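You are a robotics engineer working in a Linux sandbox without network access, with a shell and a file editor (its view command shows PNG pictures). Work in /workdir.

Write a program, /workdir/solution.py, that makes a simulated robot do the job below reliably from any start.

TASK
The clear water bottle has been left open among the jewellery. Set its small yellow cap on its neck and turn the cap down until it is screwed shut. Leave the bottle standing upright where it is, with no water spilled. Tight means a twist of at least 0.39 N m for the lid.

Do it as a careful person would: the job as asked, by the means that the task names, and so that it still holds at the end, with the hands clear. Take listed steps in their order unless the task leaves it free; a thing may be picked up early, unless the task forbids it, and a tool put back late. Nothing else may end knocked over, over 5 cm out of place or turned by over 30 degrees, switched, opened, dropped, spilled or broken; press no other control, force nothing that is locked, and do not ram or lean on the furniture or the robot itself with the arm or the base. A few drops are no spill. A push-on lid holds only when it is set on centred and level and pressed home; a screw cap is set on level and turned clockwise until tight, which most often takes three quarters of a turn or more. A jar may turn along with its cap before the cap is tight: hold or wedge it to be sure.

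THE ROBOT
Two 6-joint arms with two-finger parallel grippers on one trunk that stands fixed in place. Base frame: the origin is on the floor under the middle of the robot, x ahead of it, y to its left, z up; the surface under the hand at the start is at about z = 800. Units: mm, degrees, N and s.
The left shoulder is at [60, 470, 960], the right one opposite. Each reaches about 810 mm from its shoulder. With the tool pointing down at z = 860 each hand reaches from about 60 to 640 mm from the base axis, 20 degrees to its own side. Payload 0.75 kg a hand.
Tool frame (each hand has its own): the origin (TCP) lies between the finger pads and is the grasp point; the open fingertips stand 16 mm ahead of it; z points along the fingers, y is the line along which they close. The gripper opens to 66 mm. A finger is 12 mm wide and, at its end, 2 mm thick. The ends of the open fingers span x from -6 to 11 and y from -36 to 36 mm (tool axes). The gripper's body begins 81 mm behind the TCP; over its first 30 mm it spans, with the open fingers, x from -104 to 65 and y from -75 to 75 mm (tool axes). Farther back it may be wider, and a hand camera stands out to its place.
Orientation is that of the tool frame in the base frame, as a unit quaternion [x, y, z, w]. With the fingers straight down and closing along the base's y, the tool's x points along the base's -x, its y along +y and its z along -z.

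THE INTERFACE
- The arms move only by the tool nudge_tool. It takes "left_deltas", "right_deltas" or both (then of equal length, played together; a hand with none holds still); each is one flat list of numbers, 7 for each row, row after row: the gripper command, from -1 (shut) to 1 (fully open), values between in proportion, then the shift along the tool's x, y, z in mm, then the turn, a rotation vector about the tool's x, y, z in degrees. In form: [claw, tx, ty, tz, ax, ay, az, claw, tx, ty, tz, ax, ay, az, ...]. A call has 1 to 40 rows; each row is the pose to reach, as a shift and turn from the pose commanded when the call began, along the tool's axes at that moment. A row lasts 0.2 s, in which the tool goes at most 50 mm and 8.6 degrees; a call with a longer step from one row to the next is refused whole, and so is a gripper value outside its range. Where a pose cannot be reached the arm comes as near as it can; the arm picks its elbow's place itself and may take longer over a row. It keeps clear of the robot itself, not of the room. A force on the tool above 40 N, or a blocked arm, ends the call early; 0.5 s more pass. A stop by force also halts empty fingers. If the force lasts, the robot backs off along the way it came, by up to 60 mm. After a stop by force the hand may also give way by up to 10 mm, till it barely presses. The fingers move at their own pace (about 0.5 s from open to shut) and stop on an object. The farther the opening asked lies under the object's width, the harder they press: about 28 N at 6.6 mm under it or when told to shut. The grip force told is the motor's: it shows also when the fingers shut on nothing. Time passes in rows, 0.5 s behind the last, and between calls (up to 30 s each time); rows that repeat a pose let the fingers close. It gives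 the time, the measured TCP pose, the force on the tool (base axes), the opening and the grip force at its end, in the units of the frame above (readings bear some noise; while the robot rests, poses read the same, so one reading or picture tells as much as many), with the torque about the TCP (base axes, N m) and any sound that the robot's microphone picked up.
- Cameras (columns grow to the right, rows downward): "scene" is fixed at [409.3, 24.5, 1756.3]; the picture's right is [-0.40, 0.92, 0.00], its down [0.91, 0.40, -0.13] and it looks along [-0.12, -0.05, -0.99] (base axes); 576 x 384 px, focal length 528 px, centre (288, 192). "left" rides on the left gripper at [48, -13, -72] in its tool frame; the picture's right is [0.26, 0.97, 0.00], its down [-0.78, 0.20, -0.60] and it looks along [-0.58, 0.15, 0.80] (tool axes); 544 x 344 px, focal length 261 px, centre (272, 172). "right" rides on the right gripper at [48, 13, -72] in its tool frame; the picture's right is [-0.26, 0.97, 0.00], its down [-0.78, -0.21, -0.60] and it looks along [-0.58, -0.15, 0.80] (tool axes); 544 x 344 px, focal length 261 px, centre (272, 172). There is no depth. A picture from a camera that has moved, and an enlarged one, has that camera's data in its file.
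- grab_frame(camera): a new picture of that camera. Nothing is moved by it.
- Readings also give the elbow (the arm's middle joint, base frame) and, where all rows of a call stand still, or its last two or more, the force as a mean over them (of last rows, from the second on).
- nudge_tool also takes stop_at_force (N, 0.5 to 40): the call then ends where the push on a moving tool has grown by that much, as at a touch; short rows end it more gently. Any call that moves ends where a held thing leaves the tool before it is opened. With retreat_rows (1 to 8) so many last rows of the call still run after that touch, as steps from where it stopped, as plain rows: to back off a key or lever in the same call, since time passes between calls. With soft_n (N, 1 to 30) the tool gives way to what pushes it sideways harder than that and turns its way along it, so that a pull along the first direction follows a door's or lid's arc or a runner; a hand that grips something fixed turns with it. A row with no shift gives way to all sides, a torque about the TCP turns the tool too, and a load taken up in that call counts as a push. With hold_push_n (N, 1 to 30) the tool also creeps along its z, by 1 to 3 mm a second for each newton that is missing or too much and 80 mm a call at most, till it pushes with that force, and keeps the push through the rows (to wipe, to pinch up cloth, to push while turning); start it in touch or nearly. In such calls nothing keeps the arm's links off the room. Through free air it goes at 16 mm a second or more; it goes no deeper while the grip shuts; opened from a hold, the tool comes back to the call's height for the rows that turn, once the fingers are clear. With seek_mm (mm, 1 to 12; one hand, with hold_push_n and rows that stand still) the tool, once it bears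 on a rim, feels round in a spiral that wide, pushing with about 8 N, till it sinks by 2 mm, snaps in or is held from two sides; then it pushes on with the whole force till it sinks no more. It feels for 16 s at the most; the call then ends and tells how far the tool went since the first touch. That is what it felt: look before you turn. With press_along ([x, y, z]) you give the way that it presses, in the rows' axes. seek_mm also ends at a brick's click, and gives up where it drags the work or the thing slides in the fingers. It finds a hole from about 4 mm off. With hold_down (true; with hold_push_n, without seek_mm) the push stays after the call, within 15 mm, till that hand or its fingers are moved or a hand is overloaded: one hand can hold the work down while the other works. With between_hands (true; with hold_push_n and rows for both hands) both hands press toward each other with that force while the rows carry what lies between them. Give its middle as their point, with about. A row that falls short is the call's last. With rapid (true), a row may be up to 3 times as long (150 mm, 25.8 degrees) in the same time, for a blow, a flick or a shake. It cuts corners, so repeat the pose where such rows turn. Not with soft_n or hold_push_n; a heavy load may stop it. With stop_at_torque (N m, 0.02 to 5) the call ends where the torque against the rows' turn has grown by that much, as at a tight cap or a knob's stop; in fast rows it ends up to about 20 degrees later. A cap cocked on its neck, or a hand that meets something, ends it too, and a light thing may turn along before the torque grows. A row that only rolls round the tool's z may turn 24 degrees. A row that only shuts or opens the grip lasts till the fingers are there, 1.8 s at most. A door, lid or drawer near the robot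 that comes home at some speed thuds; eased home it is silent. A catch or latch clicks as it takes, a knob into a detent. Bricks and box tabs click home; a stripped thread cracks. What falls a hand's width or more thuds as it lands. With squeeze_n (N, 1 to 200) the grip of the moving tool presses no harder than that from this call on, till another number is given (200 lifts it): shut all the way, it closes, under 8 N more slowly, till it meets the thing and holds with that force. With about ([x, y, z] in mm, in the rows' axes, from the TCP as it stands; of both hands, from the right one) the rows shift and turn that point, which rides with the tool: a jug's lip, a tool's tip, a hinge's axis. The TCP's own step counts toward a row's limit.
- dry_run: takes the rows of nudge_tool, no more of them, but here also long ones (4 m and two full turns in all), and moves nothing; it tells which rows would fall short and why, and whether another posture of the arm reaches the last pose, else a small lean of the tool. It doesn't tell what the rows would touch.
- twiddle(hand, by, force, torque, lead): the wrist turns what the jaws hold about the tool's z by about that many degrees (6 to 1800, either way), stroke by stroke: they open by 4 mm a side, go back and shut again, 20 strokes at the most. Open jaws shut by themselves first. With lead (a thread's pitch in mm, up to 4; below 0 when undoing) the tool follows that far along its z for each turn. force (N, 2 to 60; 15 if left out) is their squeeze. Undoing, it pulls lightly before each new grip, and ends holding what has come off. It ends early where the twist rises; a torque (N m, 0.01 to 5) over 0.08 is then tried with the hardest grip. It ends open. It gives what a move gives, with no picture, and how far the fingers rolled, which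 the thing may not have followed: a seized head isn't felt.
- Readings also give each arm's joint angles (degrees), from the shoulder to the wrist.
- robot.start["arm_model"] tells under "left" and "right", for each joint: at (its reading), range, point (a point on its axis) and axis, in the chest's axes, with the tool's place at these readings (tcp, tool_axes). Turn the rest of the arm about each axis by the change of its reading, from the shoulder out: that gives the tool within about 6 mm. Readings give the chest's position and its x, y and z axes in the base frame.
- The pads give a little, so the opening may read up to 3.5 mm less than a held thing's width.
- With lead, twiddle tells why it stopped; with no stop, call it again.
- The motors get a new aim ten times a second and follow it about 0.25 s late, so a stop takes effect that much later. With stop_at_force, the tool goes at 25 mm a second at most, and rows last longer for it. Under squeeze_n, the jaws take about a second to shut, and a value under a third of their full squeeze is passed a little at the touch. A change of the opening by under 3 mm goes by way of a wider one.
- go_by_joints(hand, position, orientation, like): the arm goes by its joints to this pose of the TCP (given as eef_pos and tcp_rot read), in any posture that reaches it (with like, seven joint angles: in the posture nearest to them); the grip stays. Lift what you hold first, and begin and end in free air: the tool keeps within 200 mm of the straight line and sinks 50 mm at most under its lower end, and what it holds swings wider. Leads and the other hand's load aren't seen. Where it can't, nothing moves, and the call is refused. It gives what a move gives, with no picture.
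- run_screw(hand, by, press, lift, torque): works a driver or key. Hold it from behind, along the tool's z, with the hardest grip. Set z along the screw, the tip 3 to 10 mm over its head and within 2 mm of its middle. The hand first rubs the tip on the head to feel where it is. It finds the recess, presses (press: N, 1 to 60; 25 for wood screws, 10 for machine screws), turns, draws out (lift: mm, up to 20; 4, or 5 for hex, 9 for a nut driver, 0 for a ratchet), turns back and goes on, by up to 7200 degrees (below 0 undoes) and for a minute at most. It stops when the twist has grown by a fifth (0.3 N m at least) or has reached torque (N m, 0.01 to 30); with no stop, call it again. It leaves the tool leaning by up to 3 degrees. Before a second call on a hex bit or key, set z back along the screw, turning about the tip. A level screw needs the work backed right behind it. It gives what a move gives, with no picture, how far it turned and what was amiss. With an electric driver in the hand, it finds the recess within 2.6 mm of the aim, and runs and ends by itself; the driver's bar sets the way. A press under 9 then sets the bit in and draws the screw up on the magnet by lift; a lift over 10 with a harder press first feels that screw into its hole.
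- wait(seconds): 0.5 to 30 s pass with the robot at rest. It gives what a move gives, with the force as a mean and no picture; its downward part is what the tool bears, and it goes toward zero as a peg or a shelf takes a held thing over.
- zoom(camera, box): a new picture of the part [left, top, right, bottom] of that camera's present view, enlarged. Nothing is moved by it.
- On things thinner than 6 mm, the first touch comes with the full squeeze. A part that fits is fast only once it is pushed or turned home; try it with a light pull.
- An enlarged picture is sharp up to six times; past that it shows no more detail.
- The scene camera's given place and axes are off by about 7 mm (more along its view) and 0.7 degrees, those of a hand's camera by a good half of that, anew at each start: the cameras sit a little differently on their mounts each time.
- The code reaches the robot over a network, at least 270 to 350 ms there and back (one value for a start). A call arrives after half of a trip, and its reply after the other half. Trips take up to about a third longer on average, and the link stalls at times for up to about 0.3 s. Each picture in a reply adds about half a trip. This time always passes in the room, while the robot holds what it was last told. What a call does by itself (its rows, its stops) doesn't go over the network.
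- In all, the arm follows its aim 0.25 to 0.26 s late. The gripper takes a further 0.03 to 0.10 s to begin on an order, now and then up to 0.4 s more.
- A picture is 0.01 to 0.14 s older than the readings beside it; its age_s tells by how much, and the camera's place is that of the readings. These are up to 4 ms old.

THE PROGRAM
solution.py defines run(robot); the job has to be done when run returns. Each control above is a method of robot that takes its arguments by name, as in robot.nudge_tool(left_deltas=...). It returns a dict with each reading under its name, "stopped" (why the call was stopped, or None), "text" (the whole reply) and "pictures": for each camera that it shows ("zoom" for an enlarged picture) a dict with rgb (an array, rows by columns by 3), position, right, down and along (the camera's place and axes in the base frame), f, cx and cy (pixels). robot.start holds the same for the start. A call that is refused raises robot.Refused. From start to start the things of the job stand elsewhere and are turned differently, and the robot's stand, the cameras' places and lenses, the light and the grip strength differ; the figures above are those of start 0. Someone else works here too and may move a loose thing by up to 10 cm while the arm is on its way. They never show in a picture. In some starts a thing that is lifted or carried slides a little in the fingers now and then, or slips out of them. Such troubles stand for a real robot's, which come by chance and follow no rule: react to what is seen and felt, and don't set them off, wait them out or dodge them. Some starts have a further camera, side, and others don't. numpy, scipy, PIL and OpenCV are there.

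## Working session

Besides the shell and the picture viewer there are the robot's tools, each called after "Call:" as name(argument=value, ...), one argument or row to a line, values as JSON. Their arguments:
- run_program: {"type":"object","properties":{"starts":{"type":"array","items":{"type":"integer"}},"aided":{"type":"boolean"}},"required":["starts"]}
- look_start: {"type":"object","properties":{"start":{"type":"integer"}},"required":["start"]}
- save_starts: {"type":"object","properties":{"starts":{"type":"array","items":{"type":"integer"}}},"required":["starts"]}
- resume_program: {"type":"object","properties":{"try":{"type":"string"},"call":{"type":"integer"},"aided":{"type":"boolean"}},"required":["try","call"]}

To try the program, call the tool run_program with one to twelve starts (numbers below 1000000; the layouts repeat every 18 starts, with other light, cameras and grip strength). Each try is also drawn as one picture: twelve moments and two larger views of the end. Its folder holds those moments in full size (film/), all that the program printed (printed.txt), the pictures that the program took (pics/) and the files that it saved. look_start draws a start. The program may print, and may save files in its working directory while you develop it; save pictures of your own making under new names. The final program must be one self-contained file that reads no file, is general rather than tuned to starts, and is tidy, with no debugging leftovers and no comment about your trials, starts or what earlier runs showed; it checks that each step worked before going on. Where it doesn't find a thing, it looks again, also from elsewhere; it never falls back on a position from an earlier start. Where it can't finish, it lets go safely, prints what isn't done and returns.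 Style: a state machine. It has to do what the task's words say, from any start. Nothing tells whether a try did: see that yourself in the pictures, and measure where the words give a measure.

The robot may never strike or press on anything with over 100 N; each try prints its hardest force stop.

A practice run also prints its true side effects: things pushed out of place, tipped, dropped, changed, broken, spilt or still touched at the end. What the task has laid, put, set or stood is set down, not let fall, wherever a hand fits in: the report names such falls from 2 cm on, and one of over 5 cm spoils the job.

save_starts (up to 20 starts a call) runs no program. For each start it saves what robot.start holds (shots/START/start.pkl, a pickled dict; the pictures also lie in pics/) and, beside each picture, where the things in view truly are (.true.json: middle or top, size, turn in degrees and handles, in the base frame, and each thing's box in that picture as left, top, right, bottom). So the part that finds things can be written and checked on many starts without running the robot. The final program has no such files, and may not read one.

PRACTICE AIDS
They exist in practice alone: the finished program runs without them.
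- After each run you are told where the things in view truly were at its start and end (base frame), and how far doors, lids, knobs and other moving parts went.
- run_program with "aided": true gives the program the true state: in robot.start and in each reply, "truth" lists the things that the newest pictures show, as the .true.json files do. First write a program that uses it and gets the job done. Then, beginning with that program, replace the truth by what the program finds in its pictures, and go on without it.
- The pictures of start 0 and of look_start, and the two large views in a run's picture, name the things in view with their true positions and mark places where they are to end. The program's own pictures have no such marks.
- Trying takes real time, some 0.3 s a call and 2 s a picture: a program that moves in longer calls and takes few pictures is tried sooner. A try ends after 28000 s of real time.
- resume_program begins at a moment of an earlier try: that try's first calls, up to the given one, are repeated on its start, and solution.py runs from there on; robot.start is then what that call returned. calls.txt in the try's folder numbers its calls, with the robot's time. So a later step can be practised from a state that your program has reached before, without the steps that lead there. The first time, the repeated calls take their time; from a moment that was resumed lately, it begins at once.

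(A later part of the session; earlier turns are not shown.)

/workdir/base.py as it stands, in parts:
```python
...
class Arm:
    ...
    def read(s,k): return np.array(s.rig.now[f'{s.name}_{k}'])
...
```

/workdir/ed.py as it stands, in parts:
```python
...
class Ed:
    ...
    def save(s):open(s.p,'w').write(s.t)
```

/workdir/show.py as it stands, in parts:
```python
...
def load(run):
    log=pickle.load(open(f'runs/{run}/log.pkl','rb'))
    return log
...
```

Call:
run_program(
  starts=[200,201,202,203,204,205,206,207,208,209,210,211],
)

```text
start 200: the program ran to its end; ended at 251 s after 171 calls; force stops 0; side effects: none; picture: runs/030_start200/film.png
truly, at the start (base frame, mm): water bottle middle [528.0, 60.0, 906.0], turned -178.0 degrees; lid middle [370.0, -130.0, 806.0], turned -90.0 degrees; green ring dish middle [550.0, 240.0, 809.0], turned -90.0 degrees; scale tare key middle [498.0, 364.0, 819.0], slid to -0.0 (shut 0.0, open 2.0); jewellery scale middle [545.0, 400.0, 811.0], turned -90.0 degrees
truly, at the end (base frame, mm): water bottle middle [528.0, 61.0, 906.0], turned 176.0 degrees; lid middle [528.0, 61.0, 1010.0], turned 7.0 degrees; scale tare key middle [498.0, 364.0, 819.0], slid to -0.0 (shut 0.0, open 2.0); dull gold band middle [535.0, 255.0, 805.0], turned -80.0 degrees; rose gold butterfly bracelet chain middle [599.0, -270.0, 844.0]; green ring dish middle [550.0, 240.0, 809.0], turned -90.0 degrees; rose gold marquise ring middle [529.0, -410.0, 820.0], turned -88.0 degrees; dull silver twist ring middle [562.0, 222.0, 805.0], turned -30.0 degrees; silver knot ring middle [581.0, -341.0, 820.0], turned -92.0 degrees; pearl sprig ring middle [552.0, -409.0, 820.0], turned -88.0 degrees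; bracelet display block middle [618.0, -232.0, 827.0], turned -90.0 degrees; rose gold blossom ring middle [602.0, -342.0, 819.0], turned -91.0 degrees; jewellery scale middle [545.0, 400.0, 811.0], turned -90.0 degrees; knot ring tray middle [594.0, -342.0, 811.0], turned -91.0 degrees; rose gold spiral ring middle [572.0, -408.0, 819.0], turned -88.0 degrees; shell ring tray middle [564.0, -409.0, 811.0], turned -88.0 degrees
truly, parts that move: scale tare key slides from 0 (shut) to 2 (open) mm: -0 at the start, -0 to -0 on the way, -0 at the end; cleaner start key slides from 0 (shut) to 2 (open) mm: -0 at the start, -0 to -0 on the way, -0 at the end; cleaner lid turns from 0 (shut) to 105 (open) degrees: -0 at the start, -0 to -0 on the way, -0 at the end
Done: the cap is screwed home, turned 279 degrees to 0.55 N m.

start 201: the program ran to its end; ended at 237 s after 163 calls; force stops 0; side effects: none; picture: runs/030_start201/film.png
truly, at the start (base frame, mm): water bottle middle [415.0, 125.0, 906.0], turned 82.0 degrees; lid middle [370.0, -80.0, 806.0], turned -90.0 degrees; rose gold butterfly bracelet chain middle [596.0, -143.0, 844.0]; rose gold butterfly bracelet middle [599.0, -182.0, 854.0], turned -88.0 degrees
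truly, at the end (base frame, mm): water bottle middle [414.0, 125.0, 906.0], turned 81.0 degrees; lid middle [414.0, 125.0, 1010.0], turned -15.0 degrees; rose gold marquise ring middle [530.0, -359.0, 820.0], turned -88.0 degrees; rose gold butterfly bracelet middle [599.0, -182.0, 854.0], turned -88.0 degrees; rose gold butterfly bracelet chain middle [599.0, -220.0, 844.0]; dull gold band middle [535.0, 305.0, 805.0], turned -80.0 degrees; pearl sprig ring middle [552.0, -358.0, 820.0], turned -88.0 degrees; rose gold butterfly bracelet chain middle [596.0, -143.0, 844.0]; scale tare key middle [498.0, 414.0, 819.0], slid to -0.0 (shut 0.0, open 2.0); green ring dish middle [550.0, 290.0, 809.0], turned -90.0 degrees; gold bar ring middle [510.0, -423.0, 820.0], turned -91.0 degrees; dull silver twist ring middle [562.0, 272.0, 805.0], turned -30.0 degrees; rose gold spiral ring middle [573.0, -358.0, 819.0], turned -88.0 degrees; rose gold bar ring middle [531.0, -423.0, 820.0], turned -91.0 degrees; shell ring tray middle [564.0, -359.0, 811.0], turned -88.0 degrees; knot ring tray middle [594.0, -292.0, 811.0], turned -91.0 degrees
truly, parts that move: scale tare key slides from 0 (shut) to 2 (open) mm: -0 at the start, -0 to -0 on the way, -0 at the end; cleaner start key slides from 0 (shut) to 2 (open) mm: -0 at the start, -0 to -0 on the way, -0 at the end; cleaner lid turns from 0 (shut) to 105 (open) degrees: -0 at the start, -0 to -0 on the way, -0 at the end
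Done: the cap is screwed home, turned 279 degrees to 0.54 N m.

start 202: the program ran to its end; ended at 254 s after 171 calls; force stops 0; side effects: none; picture: runs/030_start202/film.png
truly, at the start (base frame, mm): water bottle middle [449.0, -99.0, 906.0], turned -120.0 degrees; scale tare key middle [498.0, 364.0, 819.0], slid to -0.0 (shut 0.0, open 2.0); jewellery scale middle [545.0, 400.0, 811.0], turned -90.0 degrees; lid middle [370.0, -130.0, 806.0], turned -90.0 degrees; dull gold band middle [535.0, 255.0, 805.0], turned -80.0 degrees; green ring dish middle [550.0, 240.0, 809.0], turned -90.0 degrees; shell ring tray middle [564.0, -409.0, 811.0], turned -88.0 degrees; knot ring tray middle [595.0, -342.0, 811.0], turned -91.0 degrees; bracelet display block middle [618.0, -232.0, 827.0], turned -90.0 degrees; cleaner start key middle [681.0, 318.0, 834.0], slid to -0.0 (shut 0.0, open 2.0); dull silver twist ring middle [562.0, 222.0, 805.0], turned -30.0 degrees; wreath ring tray middle [545.0, -475.0, 811.0], turned -91.0 degrees; cleaner lid middle [757.0, 370.0, 894.0], turned to -0.0 degrees (shut 0.0, open 105.0)
truly, at the end (base frame, mm): water bottle middle [451.0, -101.0, 906.0], turned -125.0 degrees; lid middle [451.0, -101.0, 1010.0], turned -3.0 degrees; scale tare key middle [498.0, 364.0, 819.0], slid to -0.0 (shut 0.0, open 2.0); dull gold band middle [535.0, 255.0, 805.0], turned -80.0 degrees; green ring dish middle [550.0, 240.0, 809.0], turned -90.0 degrees; rose gold butterfly bracelet chain middle [599.0, -270.0, 844.0]; dull silver twist ring middle [562.0, 222.0, 805.0], turned -30.0 degrees; rose gold knot ring middle [559.0, -341.0, 820.0], turned -91.0 degrees; rose gold marquise ring middle [530.0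, -409.0, 820.0], turned -88.0 degrees; silver knot ring middle [581.0, -340.0, 820.0], turned -92.0 degrees; pearl sprig ring middle [552.0, -408.0, 820.0], turned -88.0 degrees; jewellery scale middle [545.0, 400.0, 811.0], turned -90.0 degrees; bracelet display block middle [618.0, -232.0, 827.0], turned -90.0 degrees
truly, parts that move: scale tare key slides from 0 (shut) to 2 (open) mm: -0 at the start, -0 to -0 on the way, -0 at the end; cleaner start key slides from 0 (shut) to 2 (open) mm: -0 at the start, -0 to -0 on the way, -0 at the end; cleaner lid turns from 0 (shut) to 105 (open) degrees: -0 at the start, -0 to -0 on the way, -0 at the end; cleaning drawer slides from 0 (shut) to 280 (open) mm: 0 at the start, 0 to 0 on the way, 0 at the end
Done: the cap is screwed home, turned 301 degrees to 0.55 N m.

start 203: the program ran to its end; ended at 345 s after 243 calls; force stops 0; side effects: none; picture: runs/030_start203/film.png
truly, at the start (base frame, mm): water bottle middle [618.0, 89.0, 906.0], turned 115.0 degrees; lid middle [370.0, -80.0, 806.0], turned -90.0 degrees
truly, at the end (base frame, mm): water bottle middle [615.0, 88.0, 906.0], turned 107.0 degrees; lid middle [615.0, 88.0, 1010.0], turned 3.0 degrees; rose gold marquise ring middle [530.0, -359.0, 820.0], turned -88.0 degrees; dull gold band middle [535.0, 305.0, 805.0], turned -80.0 degrees; pearl sprig ring middle [552.0, -358.0, 820.0], turned -88.0 degrees; scale tare key middle [498.0, 414.0, 819.0], slid to -0.0 (shut 0.0, open 2.0); gold bar ring middle [510.0, -423.0, 820.0], turned -91.0 degrees; green ring dish middle [550.0, 290.0, 809.0], turned -90.0 degrees; dull silver twist ring middle [562.0, 272.0, 805.0], turned -30.0 degrees; rose gold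 spiral ring middle [573.0, -358.0, 819.0], turned -88.0 degrees; rose gold bar ring middle [531.0, -423.0, 820.0], turned -91.0 degrees; shell ring tray middle [564.0, -359.0, 811.0], turned -88.0 degrees; knot ring tray middle [594.0, -292.0, 811.0], turned -91.0 degrees; rose gold wreath ring middle [552.0, -422.0, 819.0], turned -91.0 degrees; bracelet display block middle [618.0, -182.0, 827.0], turned -90.0 degrees; white shell ring middle [594.0, -358.0, 819.0], turned -88.0 degrees
truly, parts that move: scale tare key slides from 0 (shut) to 2 (open) mm: -0 at the start, -0 to -0 on the way, -0 at the end; cleaner start key slides from 0 (shut) to 2 (open) mm: -0 at the start, -0 to -0 on the way, -0 at the end; cleaner lid turns from 0 (shut) to 105 (open) degrees: -0 at the start, -0 to -0 on the way, -0 at the end
Done: the cap is screwed home, turned 301 degrees to 0.56 N m.

start 204: the program ran to its end; ended at 240 s after 158 calls; force stops 0; side effects: none; picture: runs/030_start204/film.png
truly, at the start (base frame, mm): water bottle middle [474.0, 163.0, 906.0], turned 154.0 degrees; lid middle [420.0, -80.0, 806.0], turned -90.0 degrees
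truly, at the end (base frame, mm): water bottle middle [482.0, 177.0, 906.0], turned 148.0 degrees; lid middle [482.0, 177.0, 1010.0], turned 3.0 degrees; rose gold marquise ring middle [579.0, -360.0, 820.0], turned -88.0 degrees; gold bar ring middle [560.0, -423.0, 820.0], turned -91.0 degrees; dull gold band middle [585.0, 305.0, 805.0], turned -80.0 degrees; rose gold butterfly bracelet middle [649.0, -182.0, 854.0], turned -88.0 degrees; scale tare key middle [548.0, 414.0, 819.0], slid to -0.0 (shut 0.0, open 2.0); pearl sprig ring middle [602.0, -359.0, 820.0], turned -88.0 degrees
truly, parts that move: scale tare key slides from 0 (shut) to 2 (open) mm: -0 at the start, -0 to -0 on the way, -0 at the end; cleaner start key slides from 0 (shut) to 2 (open) mm: -0 at the start, -0 to -0 on the way, -0 at the end; cleaner lid turns from 0 (shut) to 105 (open) degrees: -0 at the start, -0 to -0 on the way, -0 at the end
Done: the cap is screwed home, turned 289 degrees to 0.48 N m.

start 205: the program ran to its end; ended at 244 s after 167 calls; force stops 0; side effects: none; picture: runs/030_start205/film.png
truly, at the start (base frame, mm): water bottle middle [473.0, -14.0, 907.0], turned 131.0 degrees; lid middle [370.0, -30.0, 806.0], turned -90.0 degrees; rose gold butterfly bracelet middle [599.0, -132.0, 854.0], turned -88.0 degrees; rose gold butterfly bracelet chain middle [596.0, -93.0, 844.0]; pearl sprig ring middle [552.0, -308.0, 820.0], turned -88.0 degrees; shell ring tray middle [564.0, -309.0, 811.0], turned -88.0 degrees; knot ring tray middle [595.0, -242.0, 811.0], turned -91.0 degrees; bracelet display block middle [618.0, -132.0, 827.0], turned -90.0 degrees; rose gold wreath ring middle [552.0, -372.0, 819.0], turned -91.0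 degrees; white shell ring middle [594.0, -308.0, 819.0], turned -88.0 degrees; wreath ring tray middle [545.0, -375.0, 811.0], turned -91.0 degrees; gold wreath ring middle [573.0, -373.0, 819.0], turned -91.0 degrees
truly, at the end (base frame, mm): water bottle middle [475.0, -17.0, 907.0], turned 122.0 degrees; lid middle [473.0, -18.0, 1010.0], turned 26.0 degrees; rose gold marquise ring middle [530.0, -309.0, 820.0], turned -88.0 degrees; gold bar ring middle [510.0, -373.0, 820.0], turned -91.0 degrees; pearl sprig ring middle [552.0, -308.0, 820.0], turned -88.0 degrees; rose gold bar ring middle [531.0, -373.0, 820.0], turned -91.0 degrees; rose gold butterfly bracelet middle [599.0, -132.0, 854.0], turned -88.0 degrees; dull gold band middle [535.0, 355.0, 805.0], turned -80.0 degrees; rose gold spiral ring middle [573.0, -308.0, 819.0], turned -88.0 degrees; shell ring tray middle [564.0, -309.0, 811.0], turned -88.0 degrees; green ring dish middle [550.0, 340.0, 809.0], turned -90.0 degrees; rose gold wreath ring middle [552.0, -372.0, 819.0], turned -91.0 degrees; dull silver twist ring middle [562.0, 322.0, 805.0], turned -30.0 degrees; wreath ring tray middle [545.0, -375.0, 811.0], turned -91.0 degrees; rose gold butterfly bracelet chain middle [596.0, -93.0, 844.0]; knot ring tray middle [595.0, -242.0, 811.0], turned -91.0 degrees
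truly, parts that move: scale tare key slides from 0 (shut) to 2 (open) mm: -0 at the start, -0 to -0 on the way, -0 at the end
Done: the cap is screwed home, turned 284 degrees to 0.54 N m.

start 206: the program ran to its end; ended at 227 s after 152 calls; force stops 0; side effects: none; picture: runs/030_start206/film.png
truly, at the start (base frame, mm): water bottle middle [469.0, 62.0, 907.0], turned -119.0 degrees; lid middle [370.0, -30.0, 806.0], turned -90.0 degrees; rose gold butterfly bracelet middle [599.0, -132.0, 854.0], turned -88.0 degrees; rose gold butterfly bracelet chain middle [596.0, -93.0, 844.0]; rose gold knot ring middle [559.0, -241.0, 820.0], turned -91.0 degrees; cleaning drawer middle [404.0, 140.0, 699.0], slid to 0.0 (shut 0.0, open 280.0); rose gold marquise ring middle [529.0, -310.0, 820.0], turned -88.0 degrees; silver butterfly bracelet middle [636.0, -131.0, 854.0], turned -88.0 degrees; silver butterfly bracelet chain middle [634.0, -94.0, 846.0]; silver knot ring middle [581.0, -241.0, 820.0], turned -92.0 degrees; bracelet display block middle [618.0, -132.0, 827.0], turned -90.0 degrees
truly, at the end (base frame, mm): water bottle middle [468.0, 63.0, 907.0], turned -118.0 degrees; lid middle [467.0, 63.0, 1010.0], turned -20.0 degrees; rose gold marquise ring middle [529.0, -310.0, 820.0], turned -88.0 degrees; gold bar ring middle [510.0, -373.0, 820.0], turned -91.0 degrees; rose gold knot ring middle [559.0, -241.0, 820.0], turned -91.0 degrees; pearl sprig ring middle [552.0, -309.0, 820.0], turned -88.0 degrees; rose gold bar ring middle [531.0, -374.0, 820.0], turned -91.0 degrees; silver knot ring middle [581.0, -241.0, 820.0], turned -92.0 degrees; rose gold butterfly bracelet chain middle [599.0, -170.0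, 844.0]; rose gold butterfly bracelet middle [599.0, -132.0, 854.0], turned -88.0 degrees; rose gold spiral ring middle [572.0, -308.0, 819.0], turned -88.0 degrees; shell ring tray middle [564.0, -309.0, 811.0], turned -88.0 degrees; rose gold wreath ring middle [552.0, -373.0, 819.0], turned -91.0 degrees; wreath ring tray middle [545.0, -375.0, 811.0], turned -91.0 degrees; dull gold band middle [535.0, 355.0, 805.0], turned -80.0 degrees; white shell ring middle [593.0, -309.0, 819.0], turned -88.0 degrees
truly, parts that move: cleaning drawer slides from 0 (shut) to 280 (open) mm: 0 at the start, 0 to 0 on the way, 0 at the end; cleaner start key slides from 0 (shut) to 2 (open) mm: -0 at the start, -0 to -0 on the way, -0 at the end
Done: the cap is screwed home, turned 267 degrees to 0.59 N m.

start 207: the program ran to its end; ended at 268 s after 185 calls; force stops 0; side effects: none; picture: runs/030_start207/film.png
truly, at the start (base frame, mm): water bottle middle [478.0, -3.0, 907.0], turned -115.0 degrees; lid middle [370.0, -80.0, 806.0], turned -90.0 degrees; rose gold butterfly bracelet chain middle [596.0, -143.0, 844.0]; rose gold butterfly bracelet middle [599.0, -182.0, 854.0], turned -88.0 degrees; cleaning drawer middle [403.0, 90.0, 699.0], slid to 0.0 (shut 0.0, open 280.0)
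truly, at the end (base frame, mm): water bottle middle [478.0, -5.0, 907.0], turned -119.0 degrees; lid middle [475.0, -5.0, 1011.0], turned -45.0 degrees; dull gold band middle [535.0, 305.0, 805.0], turned -80.0 degrees; green ring dish middle [550.0, 290.0, 809.0], turned -90.0 degrees; rose gold marquise ring middle [529.0, -360.0, 820.0], turned -88.0 degrees; dull silver twist ring middle [562.0, 272.0, 805.0], turned -30.0 degrees; rose gold butterfly bracelet middle [599.0, -182.0, 854.0], turned -88.0 degrees; rose gold butterfly bracelet chain middle [599.0, -220.0, 844.0]; pearl sprig ring middle [552.0, -359.0, 820.0], turned -88.0 degrees; gold bar ring middle [510.0, -423.0, 820.0], turned -91.0 degrees; rose gold butterfly bracelet chain middle [596.0, -143.0, 844.0]; silver knot ring middle [581.0, -291.0, 820.0], turned -92.0 degrees; rose gold bar ring middle [531.0, -424.0, 820.0], turned -91.0 degrees; rose gold spiral ring middle [572.0, -358.0, 819.0], turned -88.0 degrees; shell ring tray middle [564.0, -359.0, 811.0], turned -88.0 degrees; silver butterfly bracelet middle [636.0, -181.0, 854.0], turned -88.0 degrees
truly, parts that move: cleaning drawer slides from 0 (shut) to 280 (open) mm: 0 at the start, 0 to 0 on the way, 0 at the end; cleaner start key slides from 0 (shut) to 2 (open) mm: -0 at the start, -0 to -0 on the way, -0 at the end
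Done: the cap is screwed home, turned 287 degrees to 0.53 N m.

start 208: the program ran to its end; ended at 263 s after 170 calls; force stops 0; side effects: none; picture: runs/030_start208/film.png
truly, at the start (base frame, mm): water bottle middle [437.0, 47.0, 906.0], turned 58.0 degrees; lid middle [370.0, -30.0, 806.0], turned -90.0 degrees; green ring dish middle [550.0, 340.0, 809.0], turned -90.0 degrees; rose gold butterfly bracelet middle [599.0, -132.0, 854.0], turned -88.0 degrees; rose gold butterfly bracelet chain middle [596.0, -93.0, 844.0]
truly, at the end (base frame, mm): water bottle middle [437.0, 49.0, 906.0], turned 61.0 degrees; lid middle [437.0, 49.0, 1010.0], turned -61.0 degrees; rose gold marquise ring middle [530.0, -309.0, 820.0], turned -88.0 degrees; gold bar ring middle [510.0, -373.0, 820.0], turned -91.0 degrees; pearl sprig ring middle [552.0, -308.0, 820.0], turned -88.0 degrees; rose gold bar ring middle [531.0, -373.0, 820.0], turned -91.0 degrees; rose gold butterfly bracelet middle [599.0, -132.0, 854.0], turned -88.0 degrees; rose gold butterfly bracelet chain middle [599.0, -170.0, 844.0]; dull gold band middle [535.0, 355.0, 805.0], turned -80.0 degrees; rose gold spiral ring middle [573.0, -308.0, 819.0], turned -88.0 degrees; green ring dish middle [550.0, 340.0, 809.0], turned -90.0 degrees; shell ring tray middle [564.0, -309.0, 811.0], turned -88.0 degrees; dull silver twist ring middle [562.0, 322.0, 805.0], turned -30.0 degrees; rose gold wreath ring middle [552.0, -372.0, 819.0], turned -91.0 degrees; rose gold butterfly bracelet chain middle [596.0, -93.0, 844.0]; wreath ring tray middle [545.0, -375.0, 811.0], turned -91.0 degrees
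Done: the cap is screwed home, turned 279 degrees to 0.48 N m.

start 209: the program ran to its end; ended at 235 s after 164 calls; force stops 0; side effects: none; picture: runs/030_start209/film.png
truly, at the start (base frame, mm): water bottle middle [495.0, 173.0, 906.0], turned 92.0 degrees; lid middle [370.0, -80.0, 806.0], turned -90.0 degrees; green ring dish middle [550.0, 290.0, 809.0], turned -90.0 degrees; scale tare key middle [498.0, 414.0, 819.0], slid to -0.0 (shut 0.0, open 2.0)
truly, at the end (base frame, mm): water bottle middle [496.0, 173.0, 906.0], turned 90.0 degrees; lid middle [496.0, 173.0, 1010.0], turned 3.0 degrees; rose gold marquise ring middle [529.0, -360.0, 820.0], turned -88.0 degrees; rose gold butterfly bracelet chain middle [599.0, -220.0, 844.0]; pearl sprig ring middle [552.0, -359.0, 820.0], turned -88.0 degrees; dull gold band middle [535.0, 305.0, 805.0], turned -80.0 degrees; green ring dish middle [550.0, 290.0, 809.0], turned -90.0 degrees; rose gold spiral ring middle [572.0, -358.0, 819.0], turned -88.0 degrees; rose gold bar ring middle [531.0, -424.0, 820.0], turned -91.0 degrees; dull silver twist ring middle [562.0, 272.0, 805.0], turned -30.0 degrees; shell ring tray middle [564.0, -359.0, 811.0], turned -88.0 degrees; knot ring tray middle [594.0, -292.0, 811.0], turned -91.0 degrees; rose gold wreath ring middle [552.0, -422.0, 819.0], turned -91.0 degrees; bracelet display block middle [618.0, -182.0, 827.0], turned -90.0 degrees; white shell ring middle [593.0, -359.0, 819.0], turned -88.0 degrees; wreath ring tray middle [545.0, -425.0, 811.0], turned -91.0 degrees
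truly, parts that move: scale tare key slides from 0 (shut) to 2 (open) mm: -0 at the start, -0 to -0 on the way, -0 at the end; cleaner start key slides from 0 (shut) to 2 (open) mm: -0 at the start, -0 to -0 on the way, -0 at the end; cleaner lid turns from 0 (shut) to 105 (open) degrees: -0 at the start, -0 to -0 on the way, -0 at the end
Done: the cap is screwed home, turned 285 degrees to 0.51 N m.

start 210: the program ran to its end; ended at 215 s after 150 calls; force stops 0; side effects: none; picture: runs/030_start210/film.png
truly, at the start (base frame, mm): water bottle middle [455.0, -49.0, 906.0], turned 171.0 degrees; lid middle [370.0, -80.0, 806.0], turned -90.0 degrees
truly, at the end (base frame, mm): water bottle middle [455.0, -49.0, 906.0], turned 171.0 degrees; lid middle [455.0, -49.0, 1010.0], turned 17.0 degrees; dull gold band middle [535.0, 305.0, 805.0], turned -80.0 degrees; scale tare key middle [498.0, 414.0, 819.0], slid to -0.0 (shut 0.0, open 2.0); green ring dish middle [550.0, 290.0, 809.0], turned -90.0 degrees; dull silver twist ring middle [562.0, 272.0, 805.0], turned -30.0 degrees; rose gold marquise ring middle [529.0, -360.0, 820.0], turned -88.0 degrees; rose gold butterfly bracelet chain middle [599.0, -220.0, 844.0]; pearl sprig ring middle [552.0, -359.0, 820.0], turned -88.0 degrees; gold bar ring middle [510.0, -423.0, 820.0], turned -91.0 degrees; rose gold spiral ring middle [572.0, -358.0, 819.0], turned -88.0 degrees; rose gold bar ring middle [531.0, -424.0, 820.0], turned -91.0 degrees; shell ring tray middle [564.0, -359.0, 811.0], turned -88.0 degrees; knot ring tray middle [594.0, -292.0, 811.0], turned -91.0 degrees; jewellery scale middle [545.0, 450.0, 811.0], turned -90.0 degrees; bracelet display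 block middle [618.0, -182.0, 827.0], turned -90.0 degrees
truly, parts that move: scale tare key slides from 0 (shut) to 2 (open) mm: -0 at the start, -0 to -0 on the way, -0 at the end
Done: the cap is screwed home, turned 297 degrees to 0.49 N m.

start 211: the program ran to its end; ended at 281 s after 188 calls; force stops 0; side effects: none; picture: runs/030_start211/film.png
truly, at the start (base frame, mm): water bottle middle [581.0, 111.0, 906.0], turned 51.0 degrees; lid middle [420.0, -80.0, 806.0], turned -90.0 degrees; green ring dish middle [600.0, 290.0, 809.0], turned -90.0 degrees
truly, at the end (base frame, mm): water bottle middle [581.0, 111.0, 906.0], turned 48.0 degrees; lid middle [581.0, 111.0, 1010.0], turned -13.0 degrees; rose gold marquise ring middle [579.0, -360.0, 820.0], turned -88.0 degrees; rose gold knot ring middle [609.0, -291.0, 820.0], turned -91.0 degrees; scale tare key middle [548.0, 414.0, 819.0], slid to -0.0 (shut 0.0, open 2.0); dull gold band middle [585.0, 305.0, 805.0], turned -80.0 degrees; rose gold butterfly bracelet middle [649.0, -182.0, 854.0], turned -88.0 degrees; rose gold butterfly bracelet chain middle [649.0, -220.0, 844.0]; green ring dish middle [600.0, 290.0, 809.0], turned -90.0 degrees
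truly, parts that move: scale tare key slides from 0 (shut) to 2 (open) mm: -0 at the start, -0 to -0 on the way, -0 at the end; cleaner start key slides from 0 (shut) to 2 (open) mm: -0 at the start, -0 to -0 on the way, -0 at the end; cleaner lid turns from 0 (shut) to 105 (open) degrees: -0 at the start, -0 to -0 on the way, -0 at the end
Done: the cap is screwed home, turned 290 degrees to 0.66 N m.
```

View /workdir/runs/030_start204/film.png

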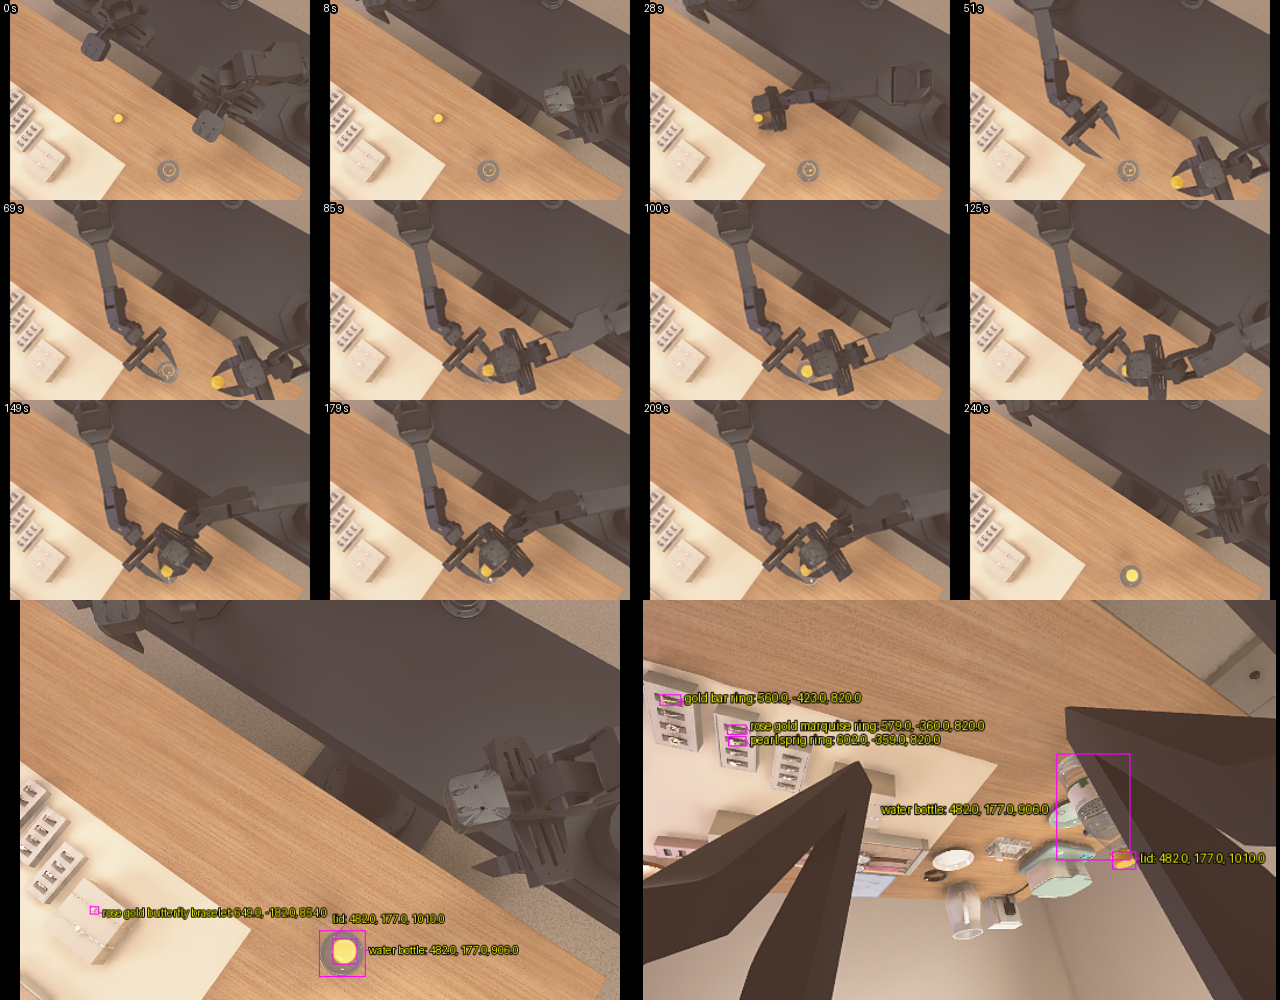

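View /workdir/runs/030_start207/film.png

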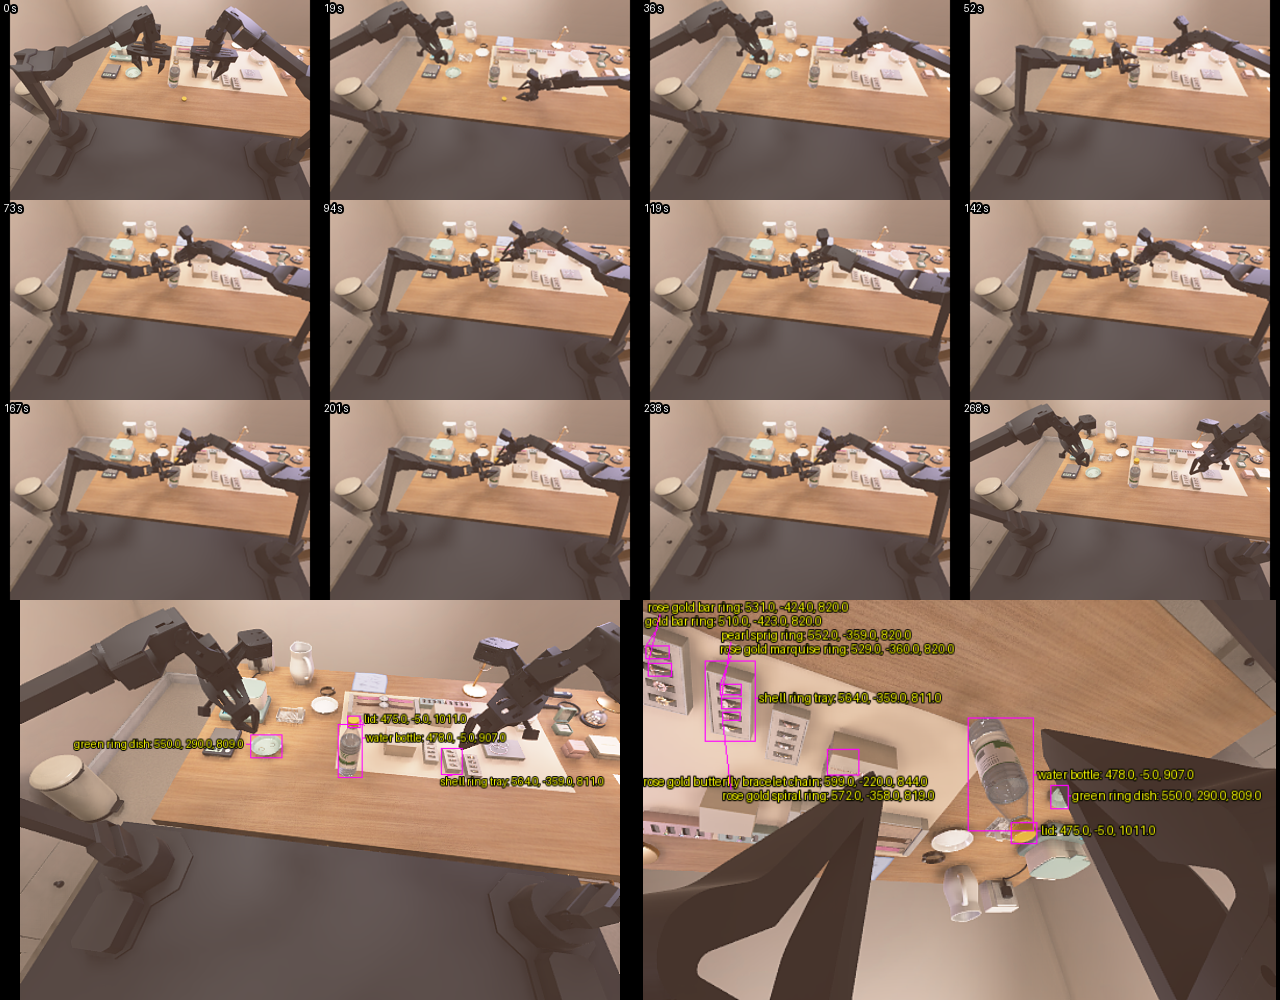

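```bash
cd /workdir && ls runs/030_start204 runs/030_start204/film; ls runs/030_start204/pics | grep png | tr '\n' ' '; echo; cut -c1-150 runs/030_start204/calls.txt | head -70; python - <<'E'
import json,glob
for s in (7,8,9,25,26,27,43,44,45):
    for f in glob.glob(f'/workdir/shots/{s}/pics/*.true.json'):
        d=json.load(open(f))
        L=d if isinstance(d,list) else d.get('things',d)
        b=[t for t in L if t['name']=='water bottle']
        if b: print(s,{k:v for k,v in b[0].items() if k in('centre','tilt','yaw')});break
E
```

```text
runs/030_start204:
calls.txt
film
film.png
pics
printed.txt
solution.py

runs/030_start204/film:
00_0s.png
01_8s.png
02_28s.png
03_51s.png
04_69s.png
05_85s.png
06_100s.png
07_125s.png
08_149s.png
09_179s.png
10_209s.png
11_240s.png
000_left.png 000_right.png 000_scene.png 002_left.png 005_right.png 006_scene.png 007_zoom.png 008_scene.png 009_zoom.png 011_zoom.png 014_zoom.png 015_zoom.png 018_zoom.png 020_zoom.png 022_zoom.png 025_zoom.png 031_zoom.png 034_zoom.png 036_zoom.png 039_zoom.png 041_zoom.png 044_zoom.png 046_zoom.png 056_zoom.png 058_zoom.png 059_zoom.png 062_zoom.png 065_zoom.png 067_zoom.png 070_zoom.png 073_zoom.png 074_zoom.png 081_zoom.png 084_zoom.png 086_zoom.png 088_zoom.png 106_zoom.png 109_zoom.png 111_zoom.png 113_zoom.png 130_zoom.png 133_zoom.png 135_zoom.png 137_zoom.png 154_zoom.png 157_zoom.png 159_zoom.png 161_zoom.png 177_zoom.png 187_zoom.png 
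1 2.7 s nudge_tool
2 3.0 s grab_frame
3 5.9 s nudge_tool
4 6.3 s grab_frame
5 6.8 s grab_frame
6 7.8 s zoom
7 8.5 s grab_frame
8 9.3 s zoom
9 12.3 s nudge_tool
10 12.6 s zoom
11 15.5 s nudge_tool
12 15.8 s zoom
13 18.4 s zoom
14 21.9 s nudge_tool
15 22.2 s zoom
16 24.0 s nudge_tool
17 24.3 s zoom
18 25.9 s nudge_tool
19 26.2 s zoom
20 28.0 s nudge_tool
21 28.4 s zoom
22 30.9 s nudge_tool
23 32.9 s nudge_tool
24 35.7 s nudge_tool
25 40.0 s nudge_tool
26 40.3 s zoom
27 45.0 s go_by_joints
28 45.3 s zoom
29 47.6 s nudge_tool
30 47.9 s zoom
31 51.0 s nudge_tool
32 51.4 s zoom
33 53.7 s nudge_tool
34 54.0 s zoom
35 56.4 s nudge_tool
36 56.7 s zoom
37 58.9 s nudge_tool
38 59.2 s zoom
39 61.0 s nudge_tool
40 62.9 s nudge_tool
41 64.4 s nudge_tool
42 65.6 s nudge_tool
43 67.5 s nudge_tool
44 69.3 s nudge_tool
45 70.5 s nudge_tool
46 70.8 s zoom
47 73.4 s nudge_tool
48 73.8 s zoom
49 74.6 s zoom
50 76.7 s nudge_tool
51 77.1 s zoom
52 79.8 s nudge_tool
53 80.2 s zoom
54 82.2 s nudge_tool
55 82.5 s zoom
56 85.4 s nudge_tool
57 85.7 s zoom
58 94.9 s nudge_tool
59 95.2 s zoom
60 96.7 s zoom
61 98.4 s nudge_tool
62 100.2 s nudge_tool
63 101.5 s nudge_tool
64 102.5 s nudge_tool
65 104.9 s nudge_tool
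66 105.2 s zoom
67 110.1 s nudge_tool
68 110.5 s zoom
69 113.2 s nudge_tool
70 113.5 s zoom
7 {'centre': [473.0, -14.0, 907.0], 'yaw': 131.0, 'tilt': 1}
8 {'centre': [469.0, 62.0, 907.0], 'yaw': -119.0, 'tilt': 1}
9 {'centre': [478.0, -3.0, 907.0], 'yaw': -115.0, 'tilt': 1}
25 {'centre': [473.0, -14.0, 907.0], 'yaw': 131.0, 'tilt': 1}
26 {'centre': [469.0, 62.0, 907.0], 'yaw': -119.0, 'tilt': 1}
27 {'centre': [478.0, -3.0, 907.0], 'yaw': -115.0, 'tilt': 1}
43 {'centre': [473.0, -14.0, 907.0], 'yaw': 131.0, 'tilt': 1}
44 {'centre': [469.0, 62.0, 907.0], 'yaw': -119.0, 'tilt': 1}
45 {'centre': [478.0, -3.0, 907.0], 'yaw': -115.0, 'tilt': 1}
```

```bash
cd /workdir && python - <<'E'
from PIL import Image,ImageDraw
import glob
F=sorted(glob.glob('runs/030_start204/film/*.png'))
ims=[]
for f in F[3:]:
    im=Image.open(f).convert('RGB');w,h=im.size
    cx,cy=int(w*158/300),int(h*170/200)
    c=im.crop((cx-70,cy-60,cx+70,cy+55)).resize((336,276),Image.LANCZOS);d=ImageDraw.Draw(c)
    d.line((168,0,168,276),fill='cyan');d.line((0,144,336,144),fill='cyan');d.text((4,4),f.split('/')[-1],fill='white');ims.append(c)
for n in ('065','067','070','073','074','081','084'):
    c=Image.open(f'runs/030_start204/pics/{n}_zoom.png').convert('RGB').resize((336,276));ImageDraw.Draw(c).text((4,4),n,fill='white');ims.append(c)
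M=Image.new('RGB',(336*4,276*4))
for i,c in enumerate(ims):M.paste(c,(336*(i%4),276*(i//4)))
M.save('/tmp/m.png')
E
```

```text
(no output)
```

View /tmp/m.png

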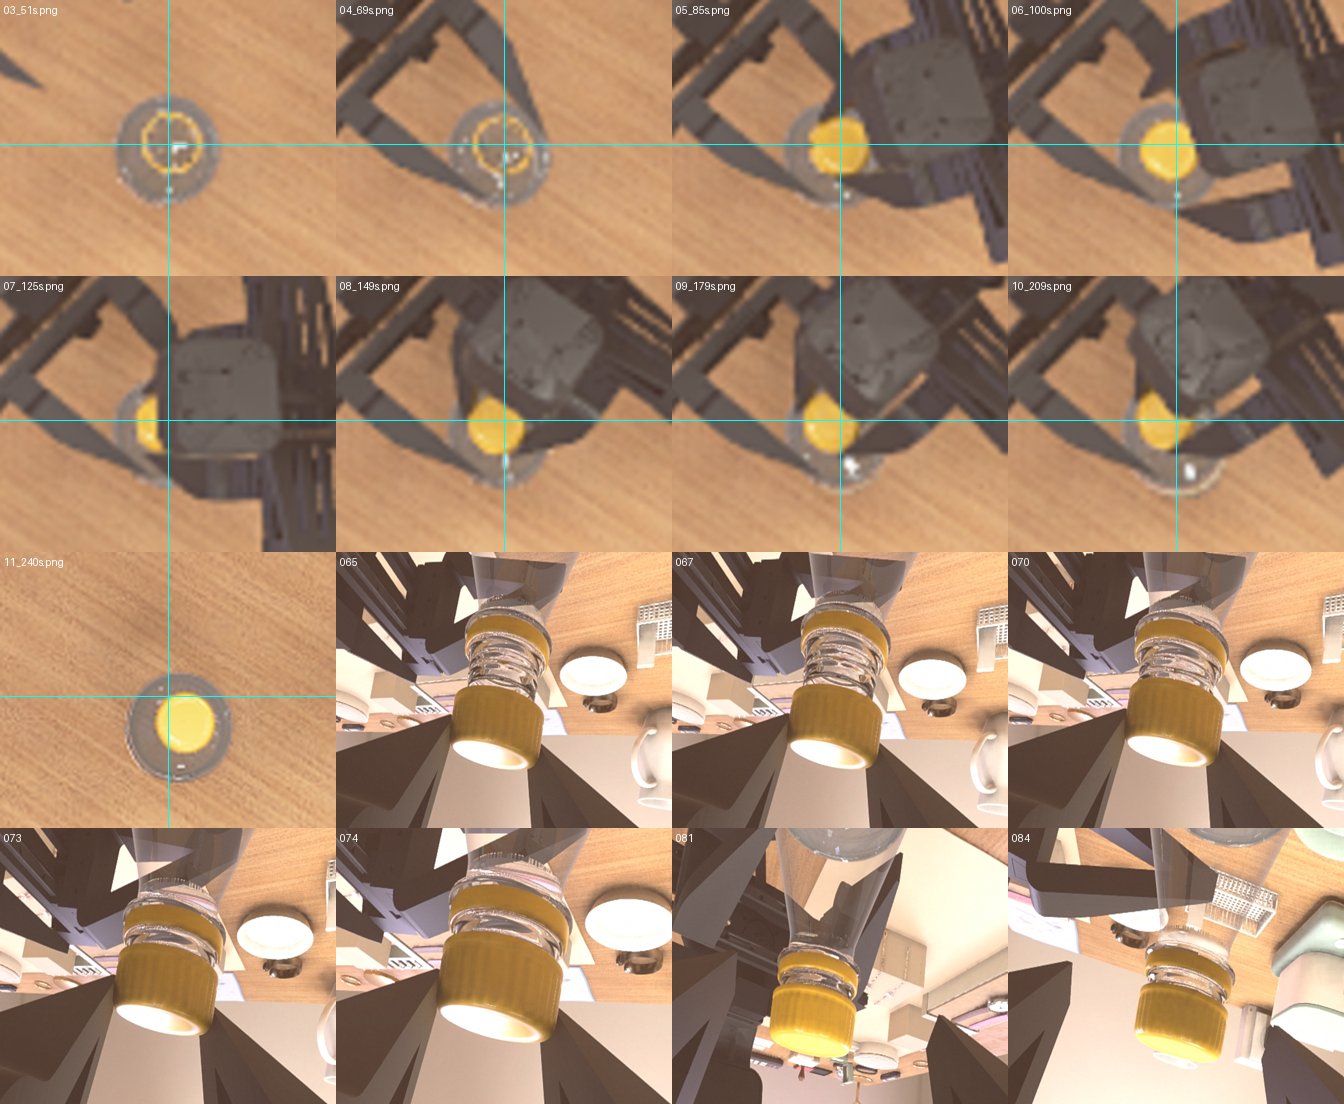

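```bash
cd /workdir && cp solution.py final_v1.py && cat main.py hook.py > solution.py && python - <<'E'
import re,glob
for d in sorted(glob.glob('runs/02[689]_*')+glob.glob('runs/019_*')):
    T=open(d+'/log.txt').read()
    if 'STATE regrip' not in T:continue
    t=[int(x) for x in re.findall(r' w\[.*?\]y-?\d+t(\d+)',T)]
    print(d[5:],max(t),T.count('STATE turn_cap'),end=' | ')
E
```

```text
019_start108 1 4 | 019_start109 1 4 | 019_start110 2 5 | 019_start112 1 4 | 019_start114 1 4 | 019_start115 1 5 | 019_start116 2 4 | 019_start119 3 4 | 019_start120 1 4 | 019_start121 6 5 | 019_start122 1 6 | 019_start124 1 4 | 026_start128 1 5 | 026_start129 1 4 | 026_start131 1 7 | 026_start132 4 4 | 026_start135 2 5 | 026_start136 1 4 | 026_start137 1 4 | 026_start139 0 6 | 026_start140 1 6 | 026_start141 2 4 | 026_start142 3 4 | 026_start143 1 4 | 028_start1003 1 8 | 028_start123457 1 6 | 028_start15016 1 4 | 028_start2024 2 4 | 028_start23456 1 4 | 028_start3511 1 4 | 028_start4700 1 5 | 028_start48212 2 4 | 028_start500002 2 4 | 028_start77777 2 4 | 028_start900005 1 9 | 028_start9001 1 4 | 029_start15016 1 4 | 029_start500002 1 4 | 
```

Call:
run_program(
  starts=[204],
  aided=true,
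)

```text
start 204: the program ran to its end; ended at 272 s after 196 calls; force stops 0; side effects: none; picture: runs/031_start204/film.png
truly, at the start (base frame, mm): water bottle middle [474.0, 163.0, 906.0], turned 154.0 degrees; lid middle [420.0, -80.0, 806.0], turned -90.0 degrees
truly, at the end (base frame, mm): water bottle middle [477.0, 164.0, 906.0], turned 153.0 degrees; lid middle [477.0, 164.0, 1010.0], turned 1.0 degrees; rose gold marquise ring middle [579.0, -360.0, 820.0], turned -88.0 degrees; gold bar ring middle [560.0, -423.0, 820.0], turned -91.0 degrees; rose gold butterfly bracelet middle [649.0, -182.0, 854.0], turned -88.0 degrees; pearl sprig ring middle [602.0, -359.0, 820.0], turned -88.0 degrees
truly, parts that move: scale tare key slides from 0 (shut) to 2 (open) mm: -0 at the start, -0 to -0 on the way, -0 at the end; cleaner start key slides from 0 (shut) to 2 (open) mm: -0 at the start, -0 to -0 on the way, -0 at the end; cleaner lid turns from 0 (shut) to 105 (open) degrees: -0 at the start, -0 to -0 on the way, -0 at the end
Done: the cap is screwed home, turned 300 degrees to 0.55 N m.
```

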